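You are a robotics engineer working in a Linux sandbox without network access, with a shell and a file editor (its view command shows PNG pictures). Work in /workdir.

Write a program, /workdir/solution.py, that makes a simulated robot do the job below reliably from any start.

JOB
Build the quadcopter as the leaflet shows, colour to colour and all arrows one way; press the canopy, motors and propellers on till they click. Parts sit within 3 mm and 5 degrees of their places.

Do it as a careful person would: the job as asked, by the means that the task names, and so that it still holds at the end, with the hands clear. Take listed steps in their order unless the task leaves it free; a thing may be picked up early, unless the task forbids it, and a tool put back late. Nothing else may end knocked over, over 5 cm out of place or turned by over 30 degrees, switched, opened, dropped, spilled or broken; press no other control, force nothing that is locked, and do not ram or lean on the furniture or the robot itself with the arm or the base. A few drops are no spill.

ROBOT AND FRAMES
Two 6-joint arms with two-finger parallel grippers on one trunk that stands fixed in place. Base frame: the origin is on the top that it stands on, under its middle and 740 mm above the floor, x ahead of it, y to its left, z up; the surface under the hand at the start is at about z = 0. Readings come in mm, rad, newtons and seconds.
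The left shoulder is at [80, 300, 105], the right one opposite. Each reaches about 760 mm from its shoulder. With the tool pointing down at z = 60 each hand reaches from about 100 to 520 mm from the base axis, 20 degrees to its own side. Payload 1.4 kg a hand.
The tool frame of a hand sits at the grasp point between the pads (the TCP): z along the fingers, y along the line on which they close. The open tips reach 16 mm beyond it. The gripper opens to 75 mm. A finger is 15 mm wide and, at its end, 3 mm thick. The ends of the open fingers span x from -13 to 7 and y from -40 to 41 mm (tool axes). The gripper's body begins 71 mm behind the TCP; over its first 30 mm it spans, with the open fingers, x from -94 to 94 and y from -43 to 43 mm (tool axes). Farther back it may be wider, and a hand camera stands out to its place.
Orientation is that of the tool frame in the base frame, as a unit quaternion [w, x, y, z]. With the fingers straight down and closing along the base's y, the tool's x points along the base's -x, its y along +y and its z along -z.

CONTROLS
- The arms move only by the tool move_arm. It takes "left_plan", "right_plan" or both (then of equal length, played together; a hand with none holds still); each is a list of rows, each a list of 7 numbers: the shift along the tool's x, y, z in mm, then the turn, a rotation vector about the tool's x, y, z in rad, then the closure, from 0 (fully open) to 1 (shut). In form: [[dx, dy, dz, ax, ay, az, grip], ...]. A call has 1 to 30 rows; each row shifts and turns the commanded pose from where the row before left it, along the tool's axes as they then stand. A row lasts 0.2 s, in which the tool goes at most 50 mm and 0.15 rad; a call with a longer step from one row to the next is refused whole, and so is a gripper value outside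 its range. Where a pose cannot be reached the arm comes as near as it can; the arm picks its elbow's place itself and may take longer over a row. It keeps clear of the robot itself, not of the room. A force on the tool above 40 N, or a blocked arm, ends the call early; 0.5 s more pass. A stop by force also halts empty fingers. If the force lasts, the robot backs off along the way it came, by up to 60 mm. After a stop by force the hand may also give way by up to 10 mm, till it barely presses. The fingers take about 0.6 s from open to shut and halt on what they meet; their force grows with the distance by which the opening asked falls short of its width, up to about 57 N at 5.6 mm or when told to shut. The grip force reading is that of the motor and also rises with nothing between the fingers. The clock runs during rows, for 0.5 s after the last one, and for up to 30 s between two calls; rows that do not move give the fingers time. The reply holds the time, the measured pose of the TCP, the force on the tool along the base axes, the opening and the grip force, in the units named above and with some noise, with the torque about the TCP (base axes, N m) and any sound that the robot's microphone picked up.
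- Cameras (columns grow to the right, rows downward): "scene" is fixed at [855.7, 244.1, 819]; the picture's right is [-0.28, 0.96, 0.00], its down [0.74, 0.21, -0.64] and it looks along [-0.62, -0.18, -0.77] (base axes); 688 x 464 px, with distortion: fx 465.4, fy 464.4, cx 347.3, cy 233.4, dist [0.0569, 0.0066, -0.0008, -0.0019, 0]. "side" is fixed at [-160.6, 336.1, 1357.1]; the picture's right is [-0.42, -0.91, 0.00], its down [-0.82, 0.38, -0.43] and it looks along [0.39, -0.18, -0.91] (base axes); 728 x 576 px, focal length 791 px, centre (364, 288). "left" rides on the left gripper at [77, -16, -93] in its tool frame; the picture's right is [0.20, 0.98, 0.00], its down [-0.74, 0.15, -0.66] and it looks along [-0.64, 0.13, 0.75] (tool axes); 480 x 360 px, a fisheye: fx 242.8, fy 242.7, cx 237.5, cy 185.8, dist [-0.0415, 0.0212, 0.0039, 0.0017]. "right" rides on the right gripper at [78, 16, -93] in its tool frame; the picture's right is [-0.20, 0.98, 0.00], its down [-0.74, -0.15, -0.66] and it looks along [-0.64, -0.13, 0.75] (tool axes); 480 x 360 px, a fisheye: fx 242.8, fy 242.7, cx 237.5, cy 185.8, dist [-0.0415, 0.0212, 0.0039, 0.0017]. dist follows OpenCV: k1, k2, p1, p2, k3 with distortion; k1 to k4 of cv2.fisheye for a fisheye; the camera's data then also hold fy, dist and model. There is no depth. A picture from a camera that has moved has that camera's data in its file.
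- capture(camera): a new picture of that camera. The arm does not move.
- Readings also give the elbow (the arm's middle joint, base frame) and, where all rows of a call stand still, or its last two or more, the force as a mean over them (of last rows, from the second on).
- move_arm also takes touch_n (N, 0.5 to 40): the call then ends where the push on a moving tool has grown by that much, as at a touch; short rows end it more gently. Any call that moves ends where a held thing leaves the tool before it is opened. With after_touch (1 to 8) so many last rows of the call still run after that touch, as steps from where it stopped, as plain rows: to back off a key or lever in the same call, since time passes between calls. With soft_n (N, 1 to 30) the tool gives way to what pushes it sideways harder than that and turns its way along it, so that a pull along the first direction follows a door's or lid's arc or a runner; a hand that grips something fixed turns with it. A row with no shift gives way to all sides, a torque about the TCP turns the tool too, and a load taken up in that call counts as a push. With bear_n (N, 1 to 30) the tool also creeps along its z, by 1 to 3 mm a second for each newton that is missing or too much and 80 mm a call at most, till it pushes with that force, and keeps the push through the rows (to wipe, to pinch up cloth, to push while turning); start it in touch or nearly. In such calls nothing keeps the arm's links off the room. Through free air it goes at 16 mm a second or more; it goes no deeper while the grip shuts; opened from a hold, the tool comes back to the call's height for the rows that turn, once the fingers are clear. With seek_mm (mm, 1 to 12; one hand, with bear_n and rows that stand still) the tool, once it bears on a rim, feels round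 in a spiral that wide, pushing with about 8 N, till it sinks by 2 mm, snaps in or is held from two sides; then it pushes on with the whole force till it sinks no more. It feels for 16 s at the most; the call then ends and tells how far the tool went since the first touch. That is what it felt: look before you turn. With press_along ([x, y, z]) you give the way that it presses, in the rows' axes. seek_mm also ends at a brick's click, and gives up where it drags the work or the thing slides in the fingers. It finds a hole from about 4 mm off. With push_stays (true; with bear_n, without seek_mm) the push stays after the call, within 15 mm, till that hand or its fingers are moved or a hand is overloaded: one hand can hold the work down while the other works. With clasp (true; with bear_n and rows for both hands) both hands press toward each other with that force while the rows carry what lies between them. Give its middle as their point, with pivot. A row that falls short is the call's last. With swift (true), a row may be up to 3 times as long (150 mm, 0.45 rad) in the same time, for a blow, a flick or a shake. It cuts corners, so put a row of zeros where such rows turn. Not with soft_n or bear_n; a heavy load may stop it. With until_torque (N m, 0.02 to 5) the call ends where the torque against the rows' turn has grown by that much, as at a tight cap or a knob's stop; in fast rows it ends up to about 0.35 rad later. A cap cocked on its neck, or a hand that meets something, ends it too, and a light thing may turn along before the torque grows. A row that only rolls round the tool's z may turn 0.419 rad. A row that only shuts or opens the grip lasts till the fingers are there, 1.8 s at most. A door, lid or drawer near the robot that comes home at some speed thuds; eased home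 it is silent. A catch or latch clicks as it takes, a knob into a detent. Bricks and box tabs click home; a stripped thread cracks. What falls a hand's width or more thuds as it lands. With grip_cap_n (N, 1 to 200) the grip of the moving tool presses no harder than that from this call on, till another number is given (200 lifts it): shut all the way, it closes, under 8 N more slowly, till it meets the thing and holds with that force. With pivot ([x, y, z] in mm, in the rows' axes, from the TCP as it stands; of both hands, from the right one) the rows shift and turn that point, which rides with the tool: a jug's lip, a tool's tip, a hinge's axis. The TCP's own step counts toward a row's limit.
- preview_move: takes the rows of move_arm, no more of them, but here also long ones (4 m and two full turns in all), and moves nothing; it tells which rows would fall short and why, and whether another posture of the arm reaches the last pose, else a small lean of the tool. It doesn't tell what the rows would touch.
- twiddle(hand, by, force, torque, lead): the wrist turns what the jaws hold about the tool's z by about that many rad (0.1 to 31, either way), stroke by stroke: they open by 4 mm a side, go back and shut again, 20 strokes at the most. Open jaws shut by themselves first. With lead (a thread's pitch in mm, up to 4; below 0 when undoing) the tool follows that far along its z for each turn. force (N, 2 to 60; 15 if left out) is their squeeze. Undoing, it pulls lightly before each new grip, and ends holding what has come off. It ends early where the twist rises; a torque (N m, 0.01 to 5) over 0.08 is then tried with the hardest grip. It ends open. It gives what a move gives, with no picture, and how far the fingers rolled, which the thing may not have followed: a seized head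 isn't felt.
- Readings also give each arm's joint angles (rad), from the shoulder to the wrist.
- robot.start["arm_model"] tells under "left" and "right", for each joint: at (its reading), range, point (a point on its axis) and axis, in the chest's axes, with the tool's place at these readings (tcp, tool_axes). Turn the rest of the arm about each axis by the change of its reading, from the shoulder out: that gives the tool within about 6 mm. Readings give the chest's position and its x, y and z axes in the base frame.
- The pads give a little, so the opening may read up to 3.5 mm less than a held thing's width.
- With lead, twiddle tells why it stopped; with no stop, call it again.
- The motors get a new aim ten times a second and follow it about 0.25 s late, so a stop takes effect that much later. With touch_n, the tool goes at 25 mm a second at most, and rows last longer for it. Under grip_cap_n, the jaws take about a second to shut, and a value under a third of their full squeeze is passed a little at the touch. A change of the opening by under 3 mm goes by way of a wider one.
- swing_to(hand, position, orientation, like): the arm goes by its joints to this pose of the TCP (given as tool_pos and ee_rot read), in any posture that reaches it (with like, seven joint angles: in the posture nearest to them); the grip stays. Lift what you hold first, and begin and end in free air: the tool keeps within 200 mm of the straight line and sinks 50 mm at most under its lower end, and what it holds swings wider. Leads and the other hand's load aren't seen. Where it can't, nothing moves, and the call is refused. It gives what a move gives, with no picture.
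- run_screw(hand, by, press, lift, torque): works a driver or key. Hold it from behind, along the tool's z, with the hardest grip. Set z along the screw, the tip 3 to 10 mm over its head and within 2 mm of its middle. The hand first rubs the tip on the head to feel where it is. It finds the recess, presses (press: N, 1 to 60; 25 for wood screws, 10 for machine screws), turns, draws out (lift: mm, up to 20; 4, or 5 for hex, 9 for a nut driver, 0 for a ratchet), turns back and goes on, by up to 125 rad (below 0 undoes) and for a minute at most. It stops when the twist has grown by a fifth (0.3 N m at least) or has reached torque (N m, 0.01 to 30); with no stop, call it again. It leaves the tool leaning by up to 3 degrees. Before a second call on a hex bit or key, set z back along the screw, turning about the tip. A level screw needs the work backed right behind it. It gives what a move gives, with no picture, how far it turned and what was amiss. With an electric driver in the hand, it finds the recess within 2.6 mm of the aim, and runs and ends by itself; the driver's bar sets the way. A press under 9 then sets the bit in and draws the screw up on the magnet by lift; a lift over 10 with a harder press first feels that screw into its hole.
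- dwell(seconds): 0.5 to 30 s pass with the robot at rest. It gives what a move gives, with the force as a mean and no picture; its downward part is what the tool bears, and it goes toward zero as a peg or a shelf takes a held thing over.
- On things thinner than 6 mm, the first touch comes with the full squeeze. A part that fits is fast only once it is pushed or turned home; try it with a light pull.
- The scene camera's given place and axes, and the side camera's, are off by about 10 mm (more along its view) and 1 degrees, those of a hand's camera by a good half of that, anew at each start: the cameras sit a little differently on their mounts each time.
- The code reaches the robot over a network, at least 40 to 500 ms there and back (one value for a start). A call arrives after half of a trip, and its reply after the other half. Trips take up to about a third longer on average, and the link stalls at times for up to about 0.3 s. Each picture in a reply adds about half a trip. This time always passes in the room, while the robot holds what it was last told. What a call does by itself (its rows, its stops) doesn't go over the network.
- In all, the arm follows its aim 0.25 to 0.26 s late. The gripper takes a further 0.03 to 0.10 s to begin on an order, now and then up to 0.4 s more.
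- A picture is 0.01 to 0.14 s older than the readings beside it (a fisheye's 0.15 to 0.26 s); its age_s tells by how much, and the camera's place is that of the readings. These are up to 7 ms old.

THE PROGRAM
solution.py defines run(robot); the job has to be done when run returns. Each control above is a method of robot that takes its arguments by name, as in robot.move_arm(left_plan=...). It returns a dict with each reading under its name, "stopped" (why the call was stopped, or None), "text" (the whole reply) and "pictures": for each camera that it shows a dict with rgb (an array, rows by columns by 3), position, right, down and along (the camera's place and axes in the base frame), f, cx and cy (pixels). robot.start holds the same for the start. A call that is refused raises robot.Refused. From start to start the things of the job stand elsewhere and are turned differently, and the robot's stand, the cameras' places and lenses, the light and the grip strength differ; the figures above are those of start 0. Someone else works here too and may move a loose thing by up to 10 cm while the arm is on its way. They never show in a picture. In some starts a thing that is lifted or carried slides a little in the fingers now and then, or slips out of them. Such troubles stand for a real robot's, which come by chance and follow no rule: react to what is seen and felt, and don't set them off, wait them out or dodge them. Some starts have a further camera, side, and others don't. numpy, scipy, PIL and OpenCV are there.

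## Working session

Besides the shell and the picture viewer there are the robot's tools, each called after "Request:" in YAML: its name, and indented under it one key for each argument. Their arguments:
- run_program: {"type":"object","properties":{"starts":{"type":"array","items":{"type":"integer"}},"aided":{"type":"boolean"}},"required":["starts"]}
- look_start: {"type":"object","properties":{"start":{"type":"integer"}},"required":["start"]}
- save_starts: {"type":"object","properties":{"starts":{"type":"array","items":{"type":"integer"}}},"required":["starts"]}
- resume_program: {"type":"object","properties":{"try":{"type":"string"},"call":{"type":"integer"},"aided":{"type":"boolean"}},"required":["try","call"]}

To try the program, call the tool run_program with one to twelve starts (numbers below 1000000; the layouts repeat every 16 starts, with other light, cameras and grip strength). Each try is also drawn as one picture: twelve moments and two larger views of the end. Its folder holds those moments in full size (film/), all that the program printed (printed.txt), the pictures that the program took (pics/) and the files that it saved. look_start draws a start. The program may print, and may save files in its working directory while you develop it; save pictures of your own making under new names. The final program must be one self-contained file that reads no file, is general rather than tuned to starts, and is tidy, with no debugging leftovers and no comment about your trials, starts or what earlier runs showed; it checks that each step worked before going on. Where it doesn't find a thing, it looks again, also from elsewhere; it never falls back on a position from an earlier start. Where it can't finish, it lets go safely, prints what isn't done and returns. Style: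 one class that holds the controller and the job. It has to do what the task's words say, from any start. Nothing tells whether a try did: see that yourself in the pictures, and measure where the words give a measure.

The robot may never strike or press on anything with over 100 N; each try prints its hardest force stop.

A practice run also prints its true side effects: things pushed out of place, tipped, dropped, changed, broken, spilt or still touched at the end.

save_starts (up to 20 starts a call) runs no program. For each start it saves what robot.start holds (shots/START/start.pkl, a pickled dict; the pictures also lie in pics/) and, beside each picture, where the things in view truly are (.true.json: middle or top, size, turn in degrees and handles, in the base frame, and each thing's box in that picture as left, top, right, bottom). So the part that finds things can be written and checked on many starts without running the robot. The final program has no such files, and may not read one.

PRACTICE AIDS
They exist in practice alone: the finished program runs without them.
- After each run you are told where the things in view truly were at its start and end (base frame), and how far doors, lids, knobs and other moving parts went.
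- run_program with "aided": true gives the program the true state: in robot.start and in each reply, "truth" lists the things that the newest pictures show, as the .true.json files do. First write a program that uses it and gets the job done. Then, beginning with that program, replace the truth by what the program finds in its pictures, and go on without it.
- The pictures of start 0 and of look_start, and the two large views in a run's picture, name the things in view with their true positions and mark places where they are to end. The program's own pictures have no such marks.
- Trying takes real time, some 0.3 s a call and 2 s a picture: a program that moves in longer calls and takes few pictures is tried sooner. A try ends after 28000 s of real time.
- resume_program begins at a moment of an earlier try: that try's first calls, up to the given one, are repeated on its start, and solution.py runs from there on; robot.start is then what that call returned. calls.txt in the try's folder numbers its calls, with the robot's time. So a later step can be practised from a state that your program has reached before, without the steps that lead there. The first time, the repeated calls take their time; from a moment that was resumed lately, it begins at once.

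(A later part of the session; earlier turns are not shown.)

Request:
run_program:
  starts: [38,43,35,17,54,59]
  aided: true

```text
start 38: the program ran to its end; ended at 1500 s after 925 calls; force stops 0; side effects: none; picture: runs/026_start38/film.png
truly, at the start (base frame, mm): quadcopter frame middle [398.0, 134.0, 22.0], turned 177.0 degrees; flight battery middle [362.0, 260.0, 9.0], turned 158.0 degrees; flight board middle [368.0, 484.0, 17.0], turned 117.0 degrees; canopy middle [390.0, -55.0, 26.0], turned -90.0 degrees; red motor middle [271.0, 109.0, 15.0], turned 138.0 degrees; green motor middle [375.0, 20.0, 19.0], turned 35.0 degrees; yellow motor middle [207.0, 382.0, 15.0], turned -167.0 degrees; blue motor middle [197.0, 126.0, 15.0], turned 128.0 degrees; red propeller middle [471.0, 444.0, 8.0], turned -40.0 degrees; green propeller middle [137.0, -101.0, 8.0], turned 157.0 degrees; yellow propeller middle [84.0, 428.0, 8.0], turned 123.0 degrees; blue propeller middle [452.0, 10.0, 9.0], turned 8.0 degrees; first quadcopter tray middle [330.0, 395.0, 6.0], turned -90.0 degrees; quadcopter leaflet middle [636.0, 235.0, 133.0], turned -85.0 degrees; second quadcopter tray middle [330.0, -55.0, 6.0], turned -90.0 degrees; purple plug middle [536.0, 601.0, 7.0], turned 90.0 degrees
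truly, at the end (base frame, mm): quadcopter frame middle [398.0, 135.0, 22.0], turned 179.0 degrees; flight battery middle [398.0, 135.0, 25.0], turned -1.0 degrees; flight board middle [397.0, 135.0, 43.0], turned 179.0 degrees; canopy middle [398.0, 135.0, 38.0], turned 179.0 degrees; red motor middle [461.0, 195.0, 31.0], turned 102.0 degrees; green motor middle [338.0, 199.0, 31.0], turned 99.0 degrees; yellow motor middle [458.0, 71.0, 31.0], turned 88.0 degrees; blue motor middle [334.0, 75.0, 31.0], turned 154.0 degrees; red propeller middle [461.0, 195.0, 47.0], turned -71.0 degrees; green propeller middle [338.0, 199.0, 47.0], turned 164.0 degrees; yellow propeller middle [458.0, 71.0, 47.0], turned -32.0 degrees; blue propeller middle [334.0, 75.0, 47.0], turned 58.0 degrees; first quadcopter tray middle [330.0, 395.0, 6.0], turned -90.0 degrees; second quadcopter tray middle [330.0, -55.0, 6.0], turned -90.0 degrees; quadcopter leaflet middle [636.0, 235.0, 133.0], turned -85.0 degrees; purple plug middle [536.0, 601.0, 7.0], turned 90.0 degrees
392 attempt 1 yellow propeller
399 attempt 2 yellow propeller
408 yellow propeller: stopped in row 7 (left hand): the held thing left the tool; the commanded pose is now the measured one
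429 yellow propeller: the yellow propeller is not where it was last seen
454 yellow propeller: the frame is not where it was last seen
790 put down yellow propeller
863 heard yellow propeller popsnappoppopsnapsnapsnap
925 The quadcopter is built.

start 43: the program ran to its end; ended at 861 s after 524 calls; force stops 0; side effects: none; picture: runs/026_start43/film.png
truly, at the start (base frame, mm): quadcopter frame middle [222.0, 92.0, 22.0], turned 88.0 degrees; flight battery middle [73.0, 92.0, 9.0], turned -146.0 degrees; flight board middle [386.0, 434.0, 17.0], turned 160.0 degrees; canopy middle [364.0, 62.0, 22.0], turned 40.0 degrees; red motor middle [166.0, 245.0, 19.0], turned -132.0 degrees; green motor middle [80.0, 36.0, 15.0], turned 85.0 degrees; yellow motor middle [266.0, 386.0, 19.0], turned -40.0 degrees; blue motor middle [257.0, -48.0, 15.0], turned 163.0 degrees; red propeller middle [141.0, 375.0, 7.0], turned 97.0 degrees; green propeller middle [185.0, -173.0, 12.0], turned 172.0 degrees; yellow propeller middle [372.0, 340.0, 12.0], turned 20.0 degrees; blue propeller middle [369.0, -141.0, 12.0], turned 153.0 degrees; first quadcopter tray middle [269.0, 318.0, 6.0], turned -96.0 degrees; second quadcopter tray middle [280.0, -155.0, 6.0], turned -90.0 degrees; purple plug middle [486.0, 501.0, 7.0], turned 90.0 degrees; purple plug middle [486.0, 559.0, 7.0], turned 90.0 degrees
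truly, at the end (base frame, mm): quadcopter frame middle [220.0, 96.0, 22.0], turned 88.0 degrees; flight battery middle [221.0, 95.0, 25.0], turned -92.0 degrees; flight board middle [220.0, 96.0, 43.0], turned 88.0 degrees; canopy middle [220.0, 96.0, 38.0], turned 87.0 degrees; red motor middle [280.0, 32.0, 31.0], turned 120.0 degrees; green motor middle [285.0, 155.0, 31.0], turned 55.0 degrees; yellow motor middle [156.0, 36.0, 31.0], turned -93.0 degrees; blue motor middle [161.0, 160.0, 31.0], turned -154.0 degrees; red propeller middle [280.0, 32.0, 47.0], turned -47.0 degrees; green propeller middle [285.0, 155.0, 47.0], turned -48.0 degrees; yellow propeller middle [156.0, 36.0, 47.0], turned -62.0 degrees; blue propeller middle [161.0, 160.0, 47.0], turned -93.0 degrees; first quadcopter tray middle [269.0, 318.0, 6.0], turned -96.0 degrees; second quadcopter tray middle [280.0, -155.0, 6.0], turned -90.0 degrees; purple plug middle [486.0, 501.0, 7.0], turned 90.0 degrees; purple plug middle [486.0, 559.0, 7.0], turned 90.0 degrees
119 canopy: the canopy is not where it was last seen
311 put down red propeller
341 put down red propeller
524 The quadcopter is built.

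start 35: the program ran to its end; ended at 882 s after 477 calls; force stops 0; side effects: none; picture: runs/026_start35/film.png
truly, at the start (base frame, mm): quadcopter frame middle [313.0, 42.0, 22.0], turned -85.0 degrees; flight battery middle [164.0, 175.0, 9.0], turned 77.0 degrees; flight board middle [377.0, 314.0, 18.0], turned -180.0 degrees; canopy middle [325.0, -130.0, 26.0], turned 175.0 degrees; red motor middle [289.0, 163.0, 15.0], turned 100.0 degrees; green motor middle [176.0, 117.0, 15.0], turned 135.0 degrees; yellow motor middle [186.0, -8.0, 15.0], turned 69.0 degrees; blue motor middle [14.0, -169.0, 15.0], turned -175.0 degrees; red propeller middle [117.0, 67.0, 8.0], turned 153.0 degrees; green propeller middle [243.0, -293.0, 8.0], turned -21.0 degrees; yellow propeller middle [221.0, 399.0, 9.0], turned 66.0 degrees; blue propeller middle [180.0, -75.0, 12.0], turned -172.0 degrees; first quadcopter tray middle [280.0, 295.0, 6.0], turned -90.0 degrees; quadcopter leaflet middle [538.0, 137.0, 133.0], turned -85.0 degrees; second quadcopter tray middle [280.0, -155.0, 6.0], turned -90.0 degrees; purple plug middle [486.0, 501.0, 7.0], turned 90.0 degrees
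truly, at the end (base frame, mm): quadcopter frame middle [311.0, 44.0, 22.0], turned -85.0 degrees; flight battery middle [310.0, 43.0, 25.0], turned 95.0 degrees; flight board middle [311.0, 44.0, 43.0], turned -85.0 degrees; canopy middle [311.0, 44.0, 38.0], turned -84.0 degrees; red motor middle [243.0, 100.0, 31.0], turned 73.0 degrees; green motor middle [255.0, -24.0, 31.0], turned 135.0 degrees; yellow motor middle [366.0, 111.0, 31.0], turned 75.0 degrees; blue motor middle [378.0, -12.0, 31.0], turned -140.0 degrees; red propeller middle [243.0, 100.0, 47.0], turned 126.0 degrees; green propeller middle [255.0, -24.0, 47.0], turned 51.0 degrees; yellow propeller middle [366.0, 111.0, 47.0], turned -43.0 degrees; blue propeller middle [378.0, -12.0, 47.0], turned -54.0 degrees; first quadcopter tray middle [280.0, 294.0, 6.0], turned -90.0 degrees; second quadcopter tray middle [280.0, -155.0, 6.0], turned -90.0 degrees; purple plug middle [486.0, 501.0, 7.0], turned 90.0 degrees; quadcopter leaflet middle [538.0, 137.0, 133.0], turned -85.0 degrees
337 attempt 1 green propeller
449 attempt 1 blue propeller
477 The quadcopter is built.

start 17: the program ran to its end; ended at 842 s after 504 calls; force stops 0; side effects: none; picture: runs/026_start17/film.png
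truly, at the start (base frame, mm): quadcopter frame middle [179.0, -16.0, 22.0], turned 83.0 degrees; flight battery middle [481.0, 243.0, 9.0], turned 62.0 degrees; flight board middle [330.0, 257.0, 15.0], turned -151.0 degrees; canopy middle [390.0, -255.0, 26.0], turned -90.0 degrees; red motor middle [330.0, 22.0, 15.0], turned 116.0 degrees; green motor middle [156.0, -143.0, 15.0], turned 125.0 degrees; yellow motor middle [394.0, 133.0, 19.0], turned 61.0 degrees; blue motor middle [262.0, -228.0, 19.0], turned -105.0 degrees; red propeller middle [339.0, -52.0, 8.0], turned 29.0 degrees; green propeller middle [486.0, -259.0, 8.0], turned 82.0 degrees; yellow propeller middle [394.0, 61.0, 8.0], turned 169.0 degrees; blue propeller middle [331.0, -361.0, 9.0], turned 45.0 degrees; second quadcopter tray middle [330.0, -255.0, 6.0], turned -90.0 degrees; first quadcopter tray middle [320.0, 200.0, 6.0], turned -89.0 degrees; purple plug middle [536.0, 401.0, 7.0], turned 90.0 degrees; purple plug middle [536.0, 459.0, 7.0], turned 90.0 degrees
truly, at the end (base frame, mm): quadcopter frame middle [179.0, -20.0, 22.0], turned 83.0 degrees; flight battery middle [180.0, -20.0, 25.0], turned 83.0 degrees; flight board middle [179.0, -20.0, 43.0], turned 83.0 degrees; canopy middle [179.0, -20.0, 38.0], turned 83.0 degrees; red motor middle [234.0, -88.0, 31.0], turned 122.0 degrees; green motor middle [248.0, 35.0, 31.0], turned 158.0 degrees; yellow motor middle [111.0, -74.0, 31.0], turned 61.0 degrees; blue motor middle [125.0, 49.0, 31.0], turned -46.0 degrees; red propeller middle [234.0, -88.0, 47.0], turned 53.0 degrees; green propeller middle [248.0, 35.0, 47.0], turned 69.0 degrees; yellow propeller middle [111.0, -74.0, 47.0], turned 84.0 degrees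; blue propeller middle [125.0, 49.0, 47.0], turned 23.0 degrees; second quadcopter tray middle [330.0, -256.0, 6.0], turned -90.0 degrees; first quadcopter tray middle [320.0, 200.0, 6.0], turned -89.0 degrees; purple plug middle [536.0, 401.0, 7.0], turned 90.0 degrees; purple plug middle [536.0, 459.0, 7.0], turned 90.0 degrees
123 canopy: the canopy is not where it was last seen
502 heard blue propeller snap, popsnap
504 The quadcopter is built.

start 54: the program ran to its end; ended at 831 s after 485 calls; force stops 0; side effects: none; picture: runs/026_start54/film.png
truly, at the start (base frame, mm): quadcopter frame middle [398.0, 134.0, 22.0], turned 177.0 degrees; flight battery middle [362.0, 260.0, 9.0], turned 158.0 degrees; flight board middle [368.0, 484.0, 17.0], turned 117.0 degrees; canopy middle [390.0, -55.0, 26.0], turned -90.0 degrees; red motor middle [271.0, 109.0, 15.0], turned 138.0 degrees; green motor middle [375.0, 20.0, 19.0], turned 35.0 degrees; yellow motor middle [207.0, 382.0, 15.0], turned -167.0 degrees; blue motor middle [197.0, 126.0, 15.0], turned 128.0 degrees; red propeller middle [471.0, 444.0, 8.0], turned -40.0 degrees; green propeller middle [137.0, -101.0, 8.0], turned 157.0 degrees; yellow propeller middle [84.0, 428.0, 8.0], turned 123.0 degrees; blue propeller middle [452.0, 10.0, 9.0], turned 8.0 degrees; first quadcopter tray middle [330.0, 395.0, 6.0], turned -90.0 degrees; quadcopter leaflet middle [636.0, 235.0, 133.0], turned -85.0 degrees; second quadcopter tray middle [330.0, -55.0, 6.0], turned -90.0 degrees; purple plug middle [536.0, 601.0, 7.0], turned 90.0 degrees
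truly, at the end (base frame, mm): quadcopter frame middle [395.0, 132.0, 22.0], turned 177.0 degrees; flight battery middle [396.0, 131.0, 25.0], turned -3.0 degrees; flight board middle [396.0, 132.0, 43.0], turned 177.0 degrees; canopy middle [395.0, 132.0, 38.0], turned 177.0 degrees; red motor middle [460.0, 191.0, 31.0], turned 105.0 degrees; green motor middle [337.0, 197.0, 31.0], turned 85.0 degrees; yellow motor middle [454.0, 67.0, 31.0], turned 84.0 degrees; blue motor middle [330.0, 73.0, 31.0], turned 139.0 degrees; red propeller middle [460.0, 191.0, 47.0], turned -78.0 degrees; green propeller middle [337.0, 197.0, 47.0], turned 162.0 degrees; yellow propeller middle [454.0, 67.0, 47.0], turned 147.0 degrees; blue propeller middle [330.0, 73.0, 47.0], turned 57.0 degrees; first quadcopter tray middle [330.0, 395.0, 6.0], turned -90.0 degrees; second quadcopter tray middle [330.0, -55.0, 6.0], turned -90.0 degrees; quadcopter leaflet middle [636.0, 235.0, 133.0], turned -85.0 degrees; purple plug middle [536.0, 601.0, 7.0], turned 90.0 degrees
379 yellow propeller: stopped in row 4 (left hand): the held thing left the tool; the commanded pose is now the measured one
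485 The quadcopter is built.

start 59: the program ran to its end; ended at 1010 s after 531 calls; force stops 0; side effects: none; picture: runs/026_start59/film.png
truly, at the start (base frame, mm): quadcopter frame middle [222.0, 92.0, 22.0], turned 88.0 degrees; flight battery middle [73.0, 92.0, 9.0], turned -146.0 degrees; flight board middle [386.0, 434.0, 17.0], turned 160.0 degrees; canopy middle [364.0, 62.0, 22.0], turned 40.0 degrees; red motor middle [166.0, 245.0, 19.0], turned -132.0 degrees; green motor middle [80.0, 36.0, 15.0], turned 85.0 degrees; yellow motor middle [266.0, 386.0, 19.0], turned -40.0 degrees; blue motor middle [257.0, -48.0, 15.0], turned 163.0 degrees; red propeller middle [141.0, 375.0, 7.0], turned 97.0 degrees; green propeller middle [185.0, -173.0, 12.0], turned 172.0 degrees; yellow propeller middle [372.0, 340.0, 12.0], turned 20.0 degrees; blue propeller middle [369.0, -141.0, 12.0], turned 153.0 degrees; first quadcopter tray middle [269.0, 318.0, 6.0], turned -96.0 degrees; second quadcopter tray middle [280.0, -155.0, 6.0], turned -90.0 degrees; purple plug middle [486.0, 501.0, 7.0], turned 90.0 degrees; purple plug middle [486.0, 559.0, 7.0], turned 90.0 degrees
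truly, at the end (base frame, mm): quadcopter frame middle [218.0, 94.0, 22.0], turned 87.0 degrees; flight board middle [217.0, 94.0, 43.0], turned 87.0 degrees; canopy middle [218.0, 94.0, 38.0], turned 87.0 degrees; red motor middle [277.0, 29.0, 31.0], turned 125.0 degrees; green motor middle [282.0, 153.0, 31.0], turned 49.0 degrees; yellow motor middle [153.0, 35.0, 31.0], turned -91.0 degrees; blue motor middle [158.0, 159.0, 31.0], turned -162.0 degrees; red propeller middle [277.0, 29.0, 47.0], turned -62.0 degrees; green propeller middle [282.0, 153.0, 47.0], turned -122.0 degrees; yellow propeller middle [153.0, 35.0, 47.0], turned -61.0 degrees; blue propeller middle [158.0, 159.0, 47.0], turned -108.0 degrees; first quadcopter tray middle [269.0, 318.0, 6.0], turned -96.0 degrees; second quadcopter tray middle [280.0, -155.0, 6.0], turned -90.0 degrees; purple plug middle [486.0, 501.0, 7.0], turned 90.0 degrees; purple plug middle [486.0, 559.0, 7.0], turned 90.0 degrees; yellow plug middle [488.0, 617.0, 7.0], turned 90.0 degrees
289 put down red propeller
320 put down red propeller
499 attempt 1 blue propeller
531 The quadcopter is built.
```

```bash
cd /workdir && wc -l src/*.py && cat src/a_geom.py src/b_models.py
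```

```text
   76 src/a_geom.py
  138 src/b_models.py
  161 src/c_vision.py
   95 src/d_arm.py
  322 src/e_job.py
  510 src/f_move.py
 1302 total
"""Builds the quadcopter kit with two soft arms and their hand cameras.

Each part is a small model of convex solids whose colour edges are fitted to the pictures.
One Kalman filter holds the places of the parts together with the errors of both arms, so
every picture also calibrates the arm that took it. Lengths are in mm, angles in rad.
"""
from contextlib import suppress
from functools import lru_cache
from itertools import combinations, product
from types import SimpleNamespace as Record

import cv2
import numpy as np
from numpy.linalg import inv, norm, solve
from scipy.spatial import ConvexHull
from scipy.spatial.transform import Rotation

# ---------------------------------------------------------------------------- poses

DOWN = np.diag([-1.0, 1.0, -1.0, 1.0])


def pose(place=(0, 0, 0), turn=(0, 0, 0)):
    """The 4x4 pose with this origin and this rotation vector."""
    result = np.eye(4)
    result[:3, :3] = cv2.Rodrigues(np.array(turn, float))[0]
    result[:3, 3] = place
    return result


def yawed(angle, place=(0, 0, 0)):
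    return pose(place, (0, 0, angle))


def raised(start, height):
    return pose((0, 0, height)) @ start


def from_axes(axes, place):
    return pose(place, Rotation.from_matrix(np.array(axes).T).as_rotvec())


def nudged(start, step):
    """A pose shifted by step[:3] and turned about its own origin by step[3:]."""
    result = pose(turn=step[3:]) @ start
    result[:3, 3] = start[:3, 3] + step[:3]
    return result


def gap(goal, start):
    """The step (or steps, for stacks of poses) that nudges start onto goal."""
    shift = goal[..., :3, 3] - start[..., :3, 3]
    turn = Rotation.from_matrix((goal[..., :3, :3] @ start[..., :3, :3].swapaxes(-1, -2)).reshape(-1, 3, 3))
    return np.concatenate([shift, turn.as_rotvec().reshape(shift.shape)], -1)


def apply(where, points):
    return points @ where[..., :3, :3].swapaxes(-1, -2) + where[..., None, :3, 3]


def tilt_of(where):
    return np.arccos(np.clip(where[..., 2, 2], -1, 1))


def unit(vectors):
    return vectors / (norm(vectors, axis=-1, keepdims=True) + 1e-12)


def ramp(value, low, high):
    return np.clip((value - low) / (high - low), 0, 1)


def spread(*sigmas):
    return np.diag(np.square(sigmas, dtype=float))


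# ---------------------------------------------------------------------------- the kit

PAINTS = ["plain", "red", "green", "yellow", "blue", "purple", "dark", "white"]
DARK = PAINTS.index("dark")
CUPS = {"red": (-62, -62), "green": (62, -62), "yellow": (-62, 62), "blue": (62, 62)}
SIDES = (1, -1)
BLADE = 19  # how far out a propeller's blade is as wide as its hub
FLIP = pose((0, 0, 16.3), (np.pi, 0, 0))  # a propeller on its head


def ring(radius, z, x=0, y=0, count=16):
    angles = np.arange(count) * 2 * np.pi / count
    radius *= 1 + (np.pi / count) ** 2 / 3
    return [(x + radius * np.cos(a), y + radius * np.sin(a), z) for a in angles]


def rod(radius, low, high, x=0, y=0, count=16):
    return ring(radius, low, x, y, count) + ring(radius, high, x, y, count)


def prism(corners, *heights):
    return [(x, y, z) for z in heights for x, y in corners]


def oblong(half_x, half_y, radius=0, x=0, y=0):
    return [(x + i * (half_x - radius + radius * np.cos(a)), y + j * (half_y - radius + radius * np.sin(a)))
            for i in SIDES for j in SIDES for a in np.linspace(0, np.pi / 2, 4 if radius else 1)]


def arrow(tip, neck, tail, head, stem, z, paint):
    return [(prism([(0, tip), (head, neck), (-head, neck)], z, z + .1), paint),
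            (prism([(i * stem, y) for i in SIDES for y in (neck - .5, tail)], z, z + .1), paint)]


def make_shape(solids):
    """Edges and faces of a list of (corners, paint); a 'shaded' paint is a darker patch."""
    ends, normals, owner, planes = [], [], [], []
    for index, (corners, _) in enumerate(solids):
        hull = ConvexHull(corners)
        faces = hull.equations
        for (face, corner), other in np.ndenumerate(hull.neighbors):
            if other > face and faces[face, :3] @ faces[other, :3] < .99999:
                ends.append(hull.points[np.delete(hull.simplices[face], corner)])
                normals.append(faces[[face, other], :3])
                owner.append(index)
        planes.append(np.unique(faces.round(5), axis=0))
    return Record(solids=solids, ends=np.array(ends), normals=np.array(normals), owner=np.array(owner),
                  corners=np.vstack([corners for corners, _ in solids]),
                  planes=np.vstack(planes).astype(np.float32),
                  first=np.cumsum([0] + [len(p) for p in planes[:-1]]),
                  paint=np.array([PAINTS.index(paint.split()[-1]) for _, paint in solids] + [0]),
                  shade=np.array([paint.startswith("shaded") for _, paint in solids] + [0]))


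def frame_solids():
    """All parts stand on their z = 0, and their arrows point along -y."""
    solids = [(prism(oblong(30, 40, 8), 11, 16), "dark"), (prism(oblong(17, 25), 16, 20), "dark"),
              (prism([(15.1, -39), (-15.1, -39), (9, -62), (-9, -62)], 11, 16), "dark")]
    for colour, (x, y) in CUPS.items():
        i, j = np.sign([x, y])
        boom = [(i * (d + k * 4.63), j * (d - k * 4.63)) for d in (20, 55) for k in SIDES]
        solids += [(prism(boom, 11, 15.9), "dark"),
                   (rod(12.05, 11, 24.1, x, y, 20), colour),
                   (rod(9.1, 24.1, 24.15, x, y, 20), "shaded " + colour),
                   (rod(3.3, 16, 36, i * 18.5, j * 28, 10), "yellow"),
                   (rod(1.8, 36, 41.5, i * 18.5, j * 28, 8), "plain")]
    return solids + arrow(-59, -49, -41, 7.8, 2.7, 16, "white")


def battery_solids():
    def block(half_x, half_y, top):
        section = (half_x - 2, 18.3 - top), (half_x, 2), (half_x, top - 2), (half_x - 2, top)
        return [(i * x, j * half_y, z) for i in SIDES for j in SIDES for x, z in section]
    return [(block(14.1, 22, 18.15), "plain"), (block(14.2, 11.25, 18.25), "purple")]


def board_solids():
    solids = [(prism(oblong(23.6, 33.2, 4.1), 0, 2.2), "green"), (prism(oblong(10, 10, y=8), 2.2, 14), "plain")]
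    solids += [(prism(oblong(3.1, 5.8, x=i * 18, y=-.5), 2.2, 2.6), "dark") for i in SIDES]
    solids += [(rod(4, 2.2, 2.25, i * 18.5, j * 28.1, 12), "plain") for i in SIDES for j in SIDES]
    return solids + arrow(-29.2, -17, -7.2, 9.4, 3.3, 2.2, "white")


def canopy_solids():
    shell = (prism(oblong(27.5, 36.9, 7), 0, 35) + prism(oblong(25.6, 34.9, 5), 42)
             + prism(oblong(20.8, 30, 2.2), 45))
    window, vents = prism(oblong(15, 1, y=-36.1), 17.5, 30.6), prism(oblong(27.7, 14.1, y=5.1), 12.2, 29.8)
    return [(shell, "white"), (window, "dark"), (vents, "dark")] + arrow(-17.6, 1.65, 16.9, 14.7, 5.25, 45, "yellow")


def motor_solids(colour):
    return [(rod(8.2, 0, 22.1) + ring(7.3, 23.6), "plain"), (rod(8.3, 10.6, 22.1), colour),
            (rod(6.47, 23.6, 23.65), "dark"), (rod(3.44, 23.6, 23.7, count=12), "plain"),
            (rod(1.8, 23.6, 30, count=8), "plain")]


def blade_pitch(cup):
    return .31 * np.sign(np.prod(cup))


def propeller_solids(colour):
    pitch = blade_pitch(CUPS[colour])
    widths = (3.8, 2.1), (11, 4.8), (19, 6.3), (26, 5.9), (32, 4.1), (36, 1.6)
    blade = np.array([(x, k * w, 11 + k * w * pitch + z) for x, w in widths for k in SIDES for z in (-.25, .25)])
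    hub = rod(6.3, 0, 14.6, count=12) + ring(4.4, 16.3, count=12)
    return [(hub, colour), (blade, colour), (blade * [-1, -1, 1], colour)]


@lru_cache(maxsize=None)
def finger_shape(opening):
    """Both fingers in the tool frame, from sections (z, back x, inner y, outer y, back's outer y)."""
    sections = [[(6.4, y, z), (6.4, outer, z), (back, y, z), (back, thin, z)] for z, back, y, outer, thin in (
        (16, -5.5, -.2, 2.9, 2), (-10.1, -28.5, .6, 7.5, 4.6), (-53, -67.2, 3.5, 25.5, 11.5),
        (-61.2, -82, 3.5, 25.4, 11.5))]
    return make_shape([((np.array(a + b) + [0, opening / 2, 0]) * [1, side, 1], "dark")
                       for side in SIDES for a, b in zip(sections, sections[1:])])


def cast(shape, where, origin, directions):
    """For each ray, the distance to the shape and the solid that it meets (-1: none)."""
    start = ((origin - where[:3, 3]) @ where[:3, :3]).astype(np.float32)
    slope = shape.planes[:, :3] @ (directions @ where[:3, :3]).astype(np.float32).T + np.float32(1e-9)
    along = -(shape.planes[:, :3] @ start + shape.planes[:, 3])[:, None] / slope
    enter = np.maximum.reduceat(np.where(slope < 0, along, -1e6), shape.first)
    leave = np.minimum.reduceat(np.where(slope > 0, along, 1e6), shape.first)
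    enter[(enter > leave) | (enter < 0)] = 1e6
    return enter.min(0), np.where(enter.min(0) < 1e6, enter.argmin(0), -1)


def distance_to(shape, points, most):
    """About how far each point, in the shape's frame, lies outside it; farther than most counts as most."""
    distance = np.full(points.shape[:-1], float(most))
    near = ((points > shape.corners.min(0) - most) & (points < shape.corners.max(0) + most)).all(-1)
    distance[near] = np.min([(points[near] @ planes[:, :3].T + planes[:, 3]).max(1)
                             for planes in np.split(shape.planes, shape.first[1:])], 0)
    return distance
```

```bash
cd /workdir && cat src/c_vision.py
```

```text
# ---------------------------------------------------------------------------- pictures


def make_view(picture, camera):
    """A hand camera's picture, taken from the pose camera, with one map for each paint."""
    rgb = picture["rgb"].astype(np.float32)
    r, g, b = cv2.split(cv2.GaussianBlur(rgb, (0, 0), .6) + 6)
    maps = np.stack([0 * r, ramp(1 - np.maximum(g, b) / r, .22, .5), ramp(1 - np.maximum(r, b) / g, .02, .25),
                     ramp(1 - b / np.minimum(r, g), .1, .62) * ramp(g / r, .42, .52) * ramp(r / g, .8, .9),
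                     ramp(1 - np.maximum(r, g) / b, .1, .32) * ramp(g / r, .88, .98),
                     ramp(1 - g / np.minimum(r, b), .03, .2) * ramp(b / r, .95, 1.1),
                     -1.6 * np.log(np.maximum(np.maximum(r, g), b)), 1.6 * np.log(b)])
    height, width = r.shape
    y, x = np.mgrid[:height, :width]
    clear = np.hypot(x - picture["cx"], y - picture["cy"]) < 1.12 * picture["f"]
    clear &= (x > 1) & (x < width - 2) & (y > 1) & (y < .8 * height)
    return Record(camera=camera, rgb=rgb, maps=maps, clear=clear, lens=np.array(picture["dist"], float),
                  focal=np.array([picture["f"], picture["fy"]]), centre=np.array([picture["cx"], picture["cy"]]))


def project(view, points):
    local = (points - view.camera[:3, 3]) @ view.camera[:3, :3]
    radius = np.hypot(local[..., 0], local[..., 1]) + 1e-9
    angle = np.minimum(np.arctan2(radius, local[..., 2]), 1.6)
    bent = angle * np.polyval([*view.lens[::-1], 1], angle ** 2)
    return local[..., :2] * (bent / radius)[..., None] * view.focal + view.centre


def rays(view, pixels):
    bent = ((pixels - view.centre) / view.focal).reshape(-1, 1, 2)
    flat = cv2.fisheye.undistortPoints(bent, np.eye(3), view.lens)[:, 0]
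    return unit(np.c_[flat, np.ones(len(flat))]) @ view.camera[:3, :3].T


def on_level(view, pixels, z):
    """Where the rays through these pixels meet the height z."""
    ways, eye = rays(view, pixels), view.camera[:3, 3]
    return eye + ways * ((z - eye[2]) / np.minimum(ways[:, 2], -1e-3))[:, None]


def cells(view, pixels):
    index = np.clip(np.rint(pixels).astype(int), 0, np.array(view.clear.shape[::-1]) - 1)
    return index[..., 1], index[..., 0]


def silhouette(view, shape, where, grow=3):
    ends = apply(where, shape.ends)
    pixels = project(view, np.linspace(ends[:, 0], ends[:, 1], 4, axis=1)).round().astype(np.int32)
    mask = np.zeros(view.clear.shape, np.uint8)
    for solid in range(len(shape.first)):
        cv2.fillConvexPoly(mask, cv2.convexHull(pixels[shape.owner == solid].reshape(-1, 2)), 1)
    return cv2.dilate(mask, cv2.getStructuringElement(cv2.MORPH_ELLIPSE, (2 * grow + 1,) * 2)) > 0


def outline(view, shape, where, others=(), step=2):
    """Points on the shape's visible edges between two paints; others (shape, pose) may hide them."""
    eye = view.camera[:3, 3]
    start, end = apply(where, shape.ends).swapaxes(0, 1)
    facing = np.einsum("efk,ek->ef", shape.normals @ where[:3, :3].T, eye - start) > 0
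    sharp = shape.normals.prod(1).sum(1) < .75
    edge = np.flatnonzero((facing[:, 0] != facing[:, 1]) | (facing.all(1) & sharp))
    length = np.minimum(norm(project(view, start[edge]) - project(view, end[edge]), axis=1), 300)
    count = np.maximum(np.rint(length / step), 1).astype(int)
    share = np.concatenate([(np.arange(n) + .5) / n for n in count])
    weight, edge = np.repeat(length / count / 2, count), np.repeat(edge, count)
    points = start[edge] + share[:, None] * (end - start)[edge]
    pixels = project(view, points)
    normal = unit(project(view, points + .01 * (end - start)[edge]) - pixels)[:, ::-1] * [1, -1]

    ways = rays(view, np.vstack([pixels, pixels - .8 * normal, pixels + .8 * normal]))
    depth, solid = (x.reshape(3, -1) for x in cast(shape, where, eye, ways))
    paint, shade = shape.paint[solid[1:]], shape.shade[solid[1:]]
    paint = np.where(paint[0] == paint[1], DARK * shade, paint)
    distance = norm(points - eye, axis=1) - 1.5
    keep = (paint[0] != paint[1]) & (solid[1:] == shape.owner[edge]).any(0) & (depth[0] > distance) & (weight > .1)
    whole = weight[keep].sum() + 1e-9
    keep &= view.clear[cells(view, pixels)]
    for other, there in others:
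        index = np.flatnonzero(keep)
        far, hit = (x.reshape(3, -1) for x in cast(other, there, eye, ways[np.tile(keep, 3)]))
        paint[:, index] = np.where(far[1:] < depth[1:, index], other.paint[hit[1:]], paint[:, index])
        depth[:, index] = np.minimum(far, depth[:, index])
    keep &= (paint[0] != paint[1]) & (depth[0] > distance)
    return Record(points=points[keep], pixels=pixels[keep], normal=normal[keep], paint=paint[:, keep],
                  weight=weight[keep], shown=weight[keep].sum() / whole)


def contrast(view, edges, pixels):
    """How well each edge point's two paints show on either side of each of its trial pixels."""
    one, two = cells(view, pixels - 1.5 * edges.normal[:, None]), cells(view, pixels + 1.5 * edges.normal[:, None])
    paint = edges.paint[:, :, None]
    change = np.clip(view.maps[(paint, *one)] - view.maps[(paint, *two)], -1, 1)
    trust = np.where(paint == 0, 0, np.where(paint < DARK, 1, .25))
    return (change[0] * trust[0] - change[1] * trust[1]) / trust.sum(0) * (view.clear[one] & view.clear[two])


def best_shift(view, edges, reach, depths):
    """The edge points' pixels, slid and scaled as a whole to where they match best."""
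    line = np.arange(-reach, reach + .1, 2)
    shifts = np.array(list(product(line, line)))
    ray = unit(edges.points.mean(0) - view.camera[:3, 3])
    scaled = [project(view, edges.points + depth * ray) for depth in depths]
    scores = np.array([edges.weight @ contrast(view, edges, pixels[:, None] + shifts) for pixels in scaled])
    depth, shift = np.unravel_index(np.argmax(scores * (1 - .1 * (shifts ** 2).sum(1) / reach ** 2)), scores.shape)
    return scaled[depth] + shifts[shift]


def match(view, edges, pixels, reach):
    """The nearest fitting picture edge across each edge point, and how sure it is (0 to 1)."""
    steps = np.arange(-reach - 1, reach + 1.1, .5)
    normal = edges.normal[:, None]
    line = pixels[:, None] + steps[:, None] * normal
    colour = np.mean([cv2.remap(view.rgb, (line + side * normal[..., ::-1] * [1, -1]).astype(np.float32), None,
                                cv2.INTER_CUBIC) for side in (-.7, 0, .7)], 0).clip(0)
    light = colour ** 2.1
    slope = norm(light[:, 3:] - light[:, :-3], axis=2)
    before, here, after = slope[:, :-2], slope[:, 1:-1], slope[:, 2:]
    peak = (here >= before) & (here > after)
    offset = steps[1:-4] + .75 + .25 * peak * (before - after) / np.minimum(before - 2 * here + after, -1e-3)
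    found = pixels[:, None] + offset[..., None] * normal
    strength = norm(colour[:, 4:-1] - colour[:, 1:-4], axis=2)
    quality = contrast(view, edges, found) * peak * ramp(strength, 4, 12)
    best = np.arange(len(found)), np.argmax(quality * (1 - .4 * (offset / reach) ** 2) * strength ** .25, 1)
    return found[best], ramp(quality[best], .1, .35)


def fit(view, shape, prior, doubt, others=(), search=0, reaches=(5, 3, 2), depths=(0,), step=2):
    """Fits a shape's pose to a picture; the score is the share of its edges that were found."""
    where, information = prior, inv(doubt)
    for turn, reach in enumerate(reaches):
        edges = outline(view, shape, where, others, step)
        if len(edges.weight) < 10:
            return Record(pose=prior, doubt=doubt, score=0, shown=0, size=0)
        pixels = best_shift(view, edges, search, depths) if search and not turn else edges.pixels
        found, sure = match(view, edges, pixels, reach)
        local = apply(inv(where), edges.points)
        for count in range(5):
            points = apply(where, local)
            across = (project(view, points + .01 * np.eye(4, 3)[:, None]) * edges.normal).sum(2)
            miss = (found * edges.normal).sum(1) - across[3]
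            slope = 100 * (across[:3] - across[3]).T
            slope = np.c_[slope, np.cross(points - where[:3, 3], slope)]
            scale = max(reach / 2 / (count + 1), .5) if turn or count else 1e3
            weight = edges.weight * sure / (1 + (miss / scale) ** 2) ** 2
            total = information + slope.T @ (weight[:, None] * slope)
            where = nudged(where, solve(total, slope.T @ (weight * miss) - information @ gap(where, prior)))
    score = np.average(sure * (np.abs(miss) < 1), weights=edges.weight)
    return Record(pose=where, doubt=inv(total), score=score, shown=edges.shown, size=edges.weight.sum())


def patches(view, paint, free):
    """The pixels of each patch of this paint within the mask free."""
    level = view.maps[PAINTS.index(paint)]
    ground = cv2.medianBlur((255 * level).astype(np.uint8), 61) / 255
    mask = ((level > np.clip(ground + .28, .45, .85)) & free).astype(np.uint8)
    count, labels = cv2.connectedComponents(cv2.dilate(mask, np.ones((3, 3), np.uint8)))
    labels *= mask
    sizes = np.bincount(labels.ravel(), minlength=count)
    return [np.argwhere(labels == label)[:, ::-1] for label in range(1, count) if sizes[label] >= 8]
```

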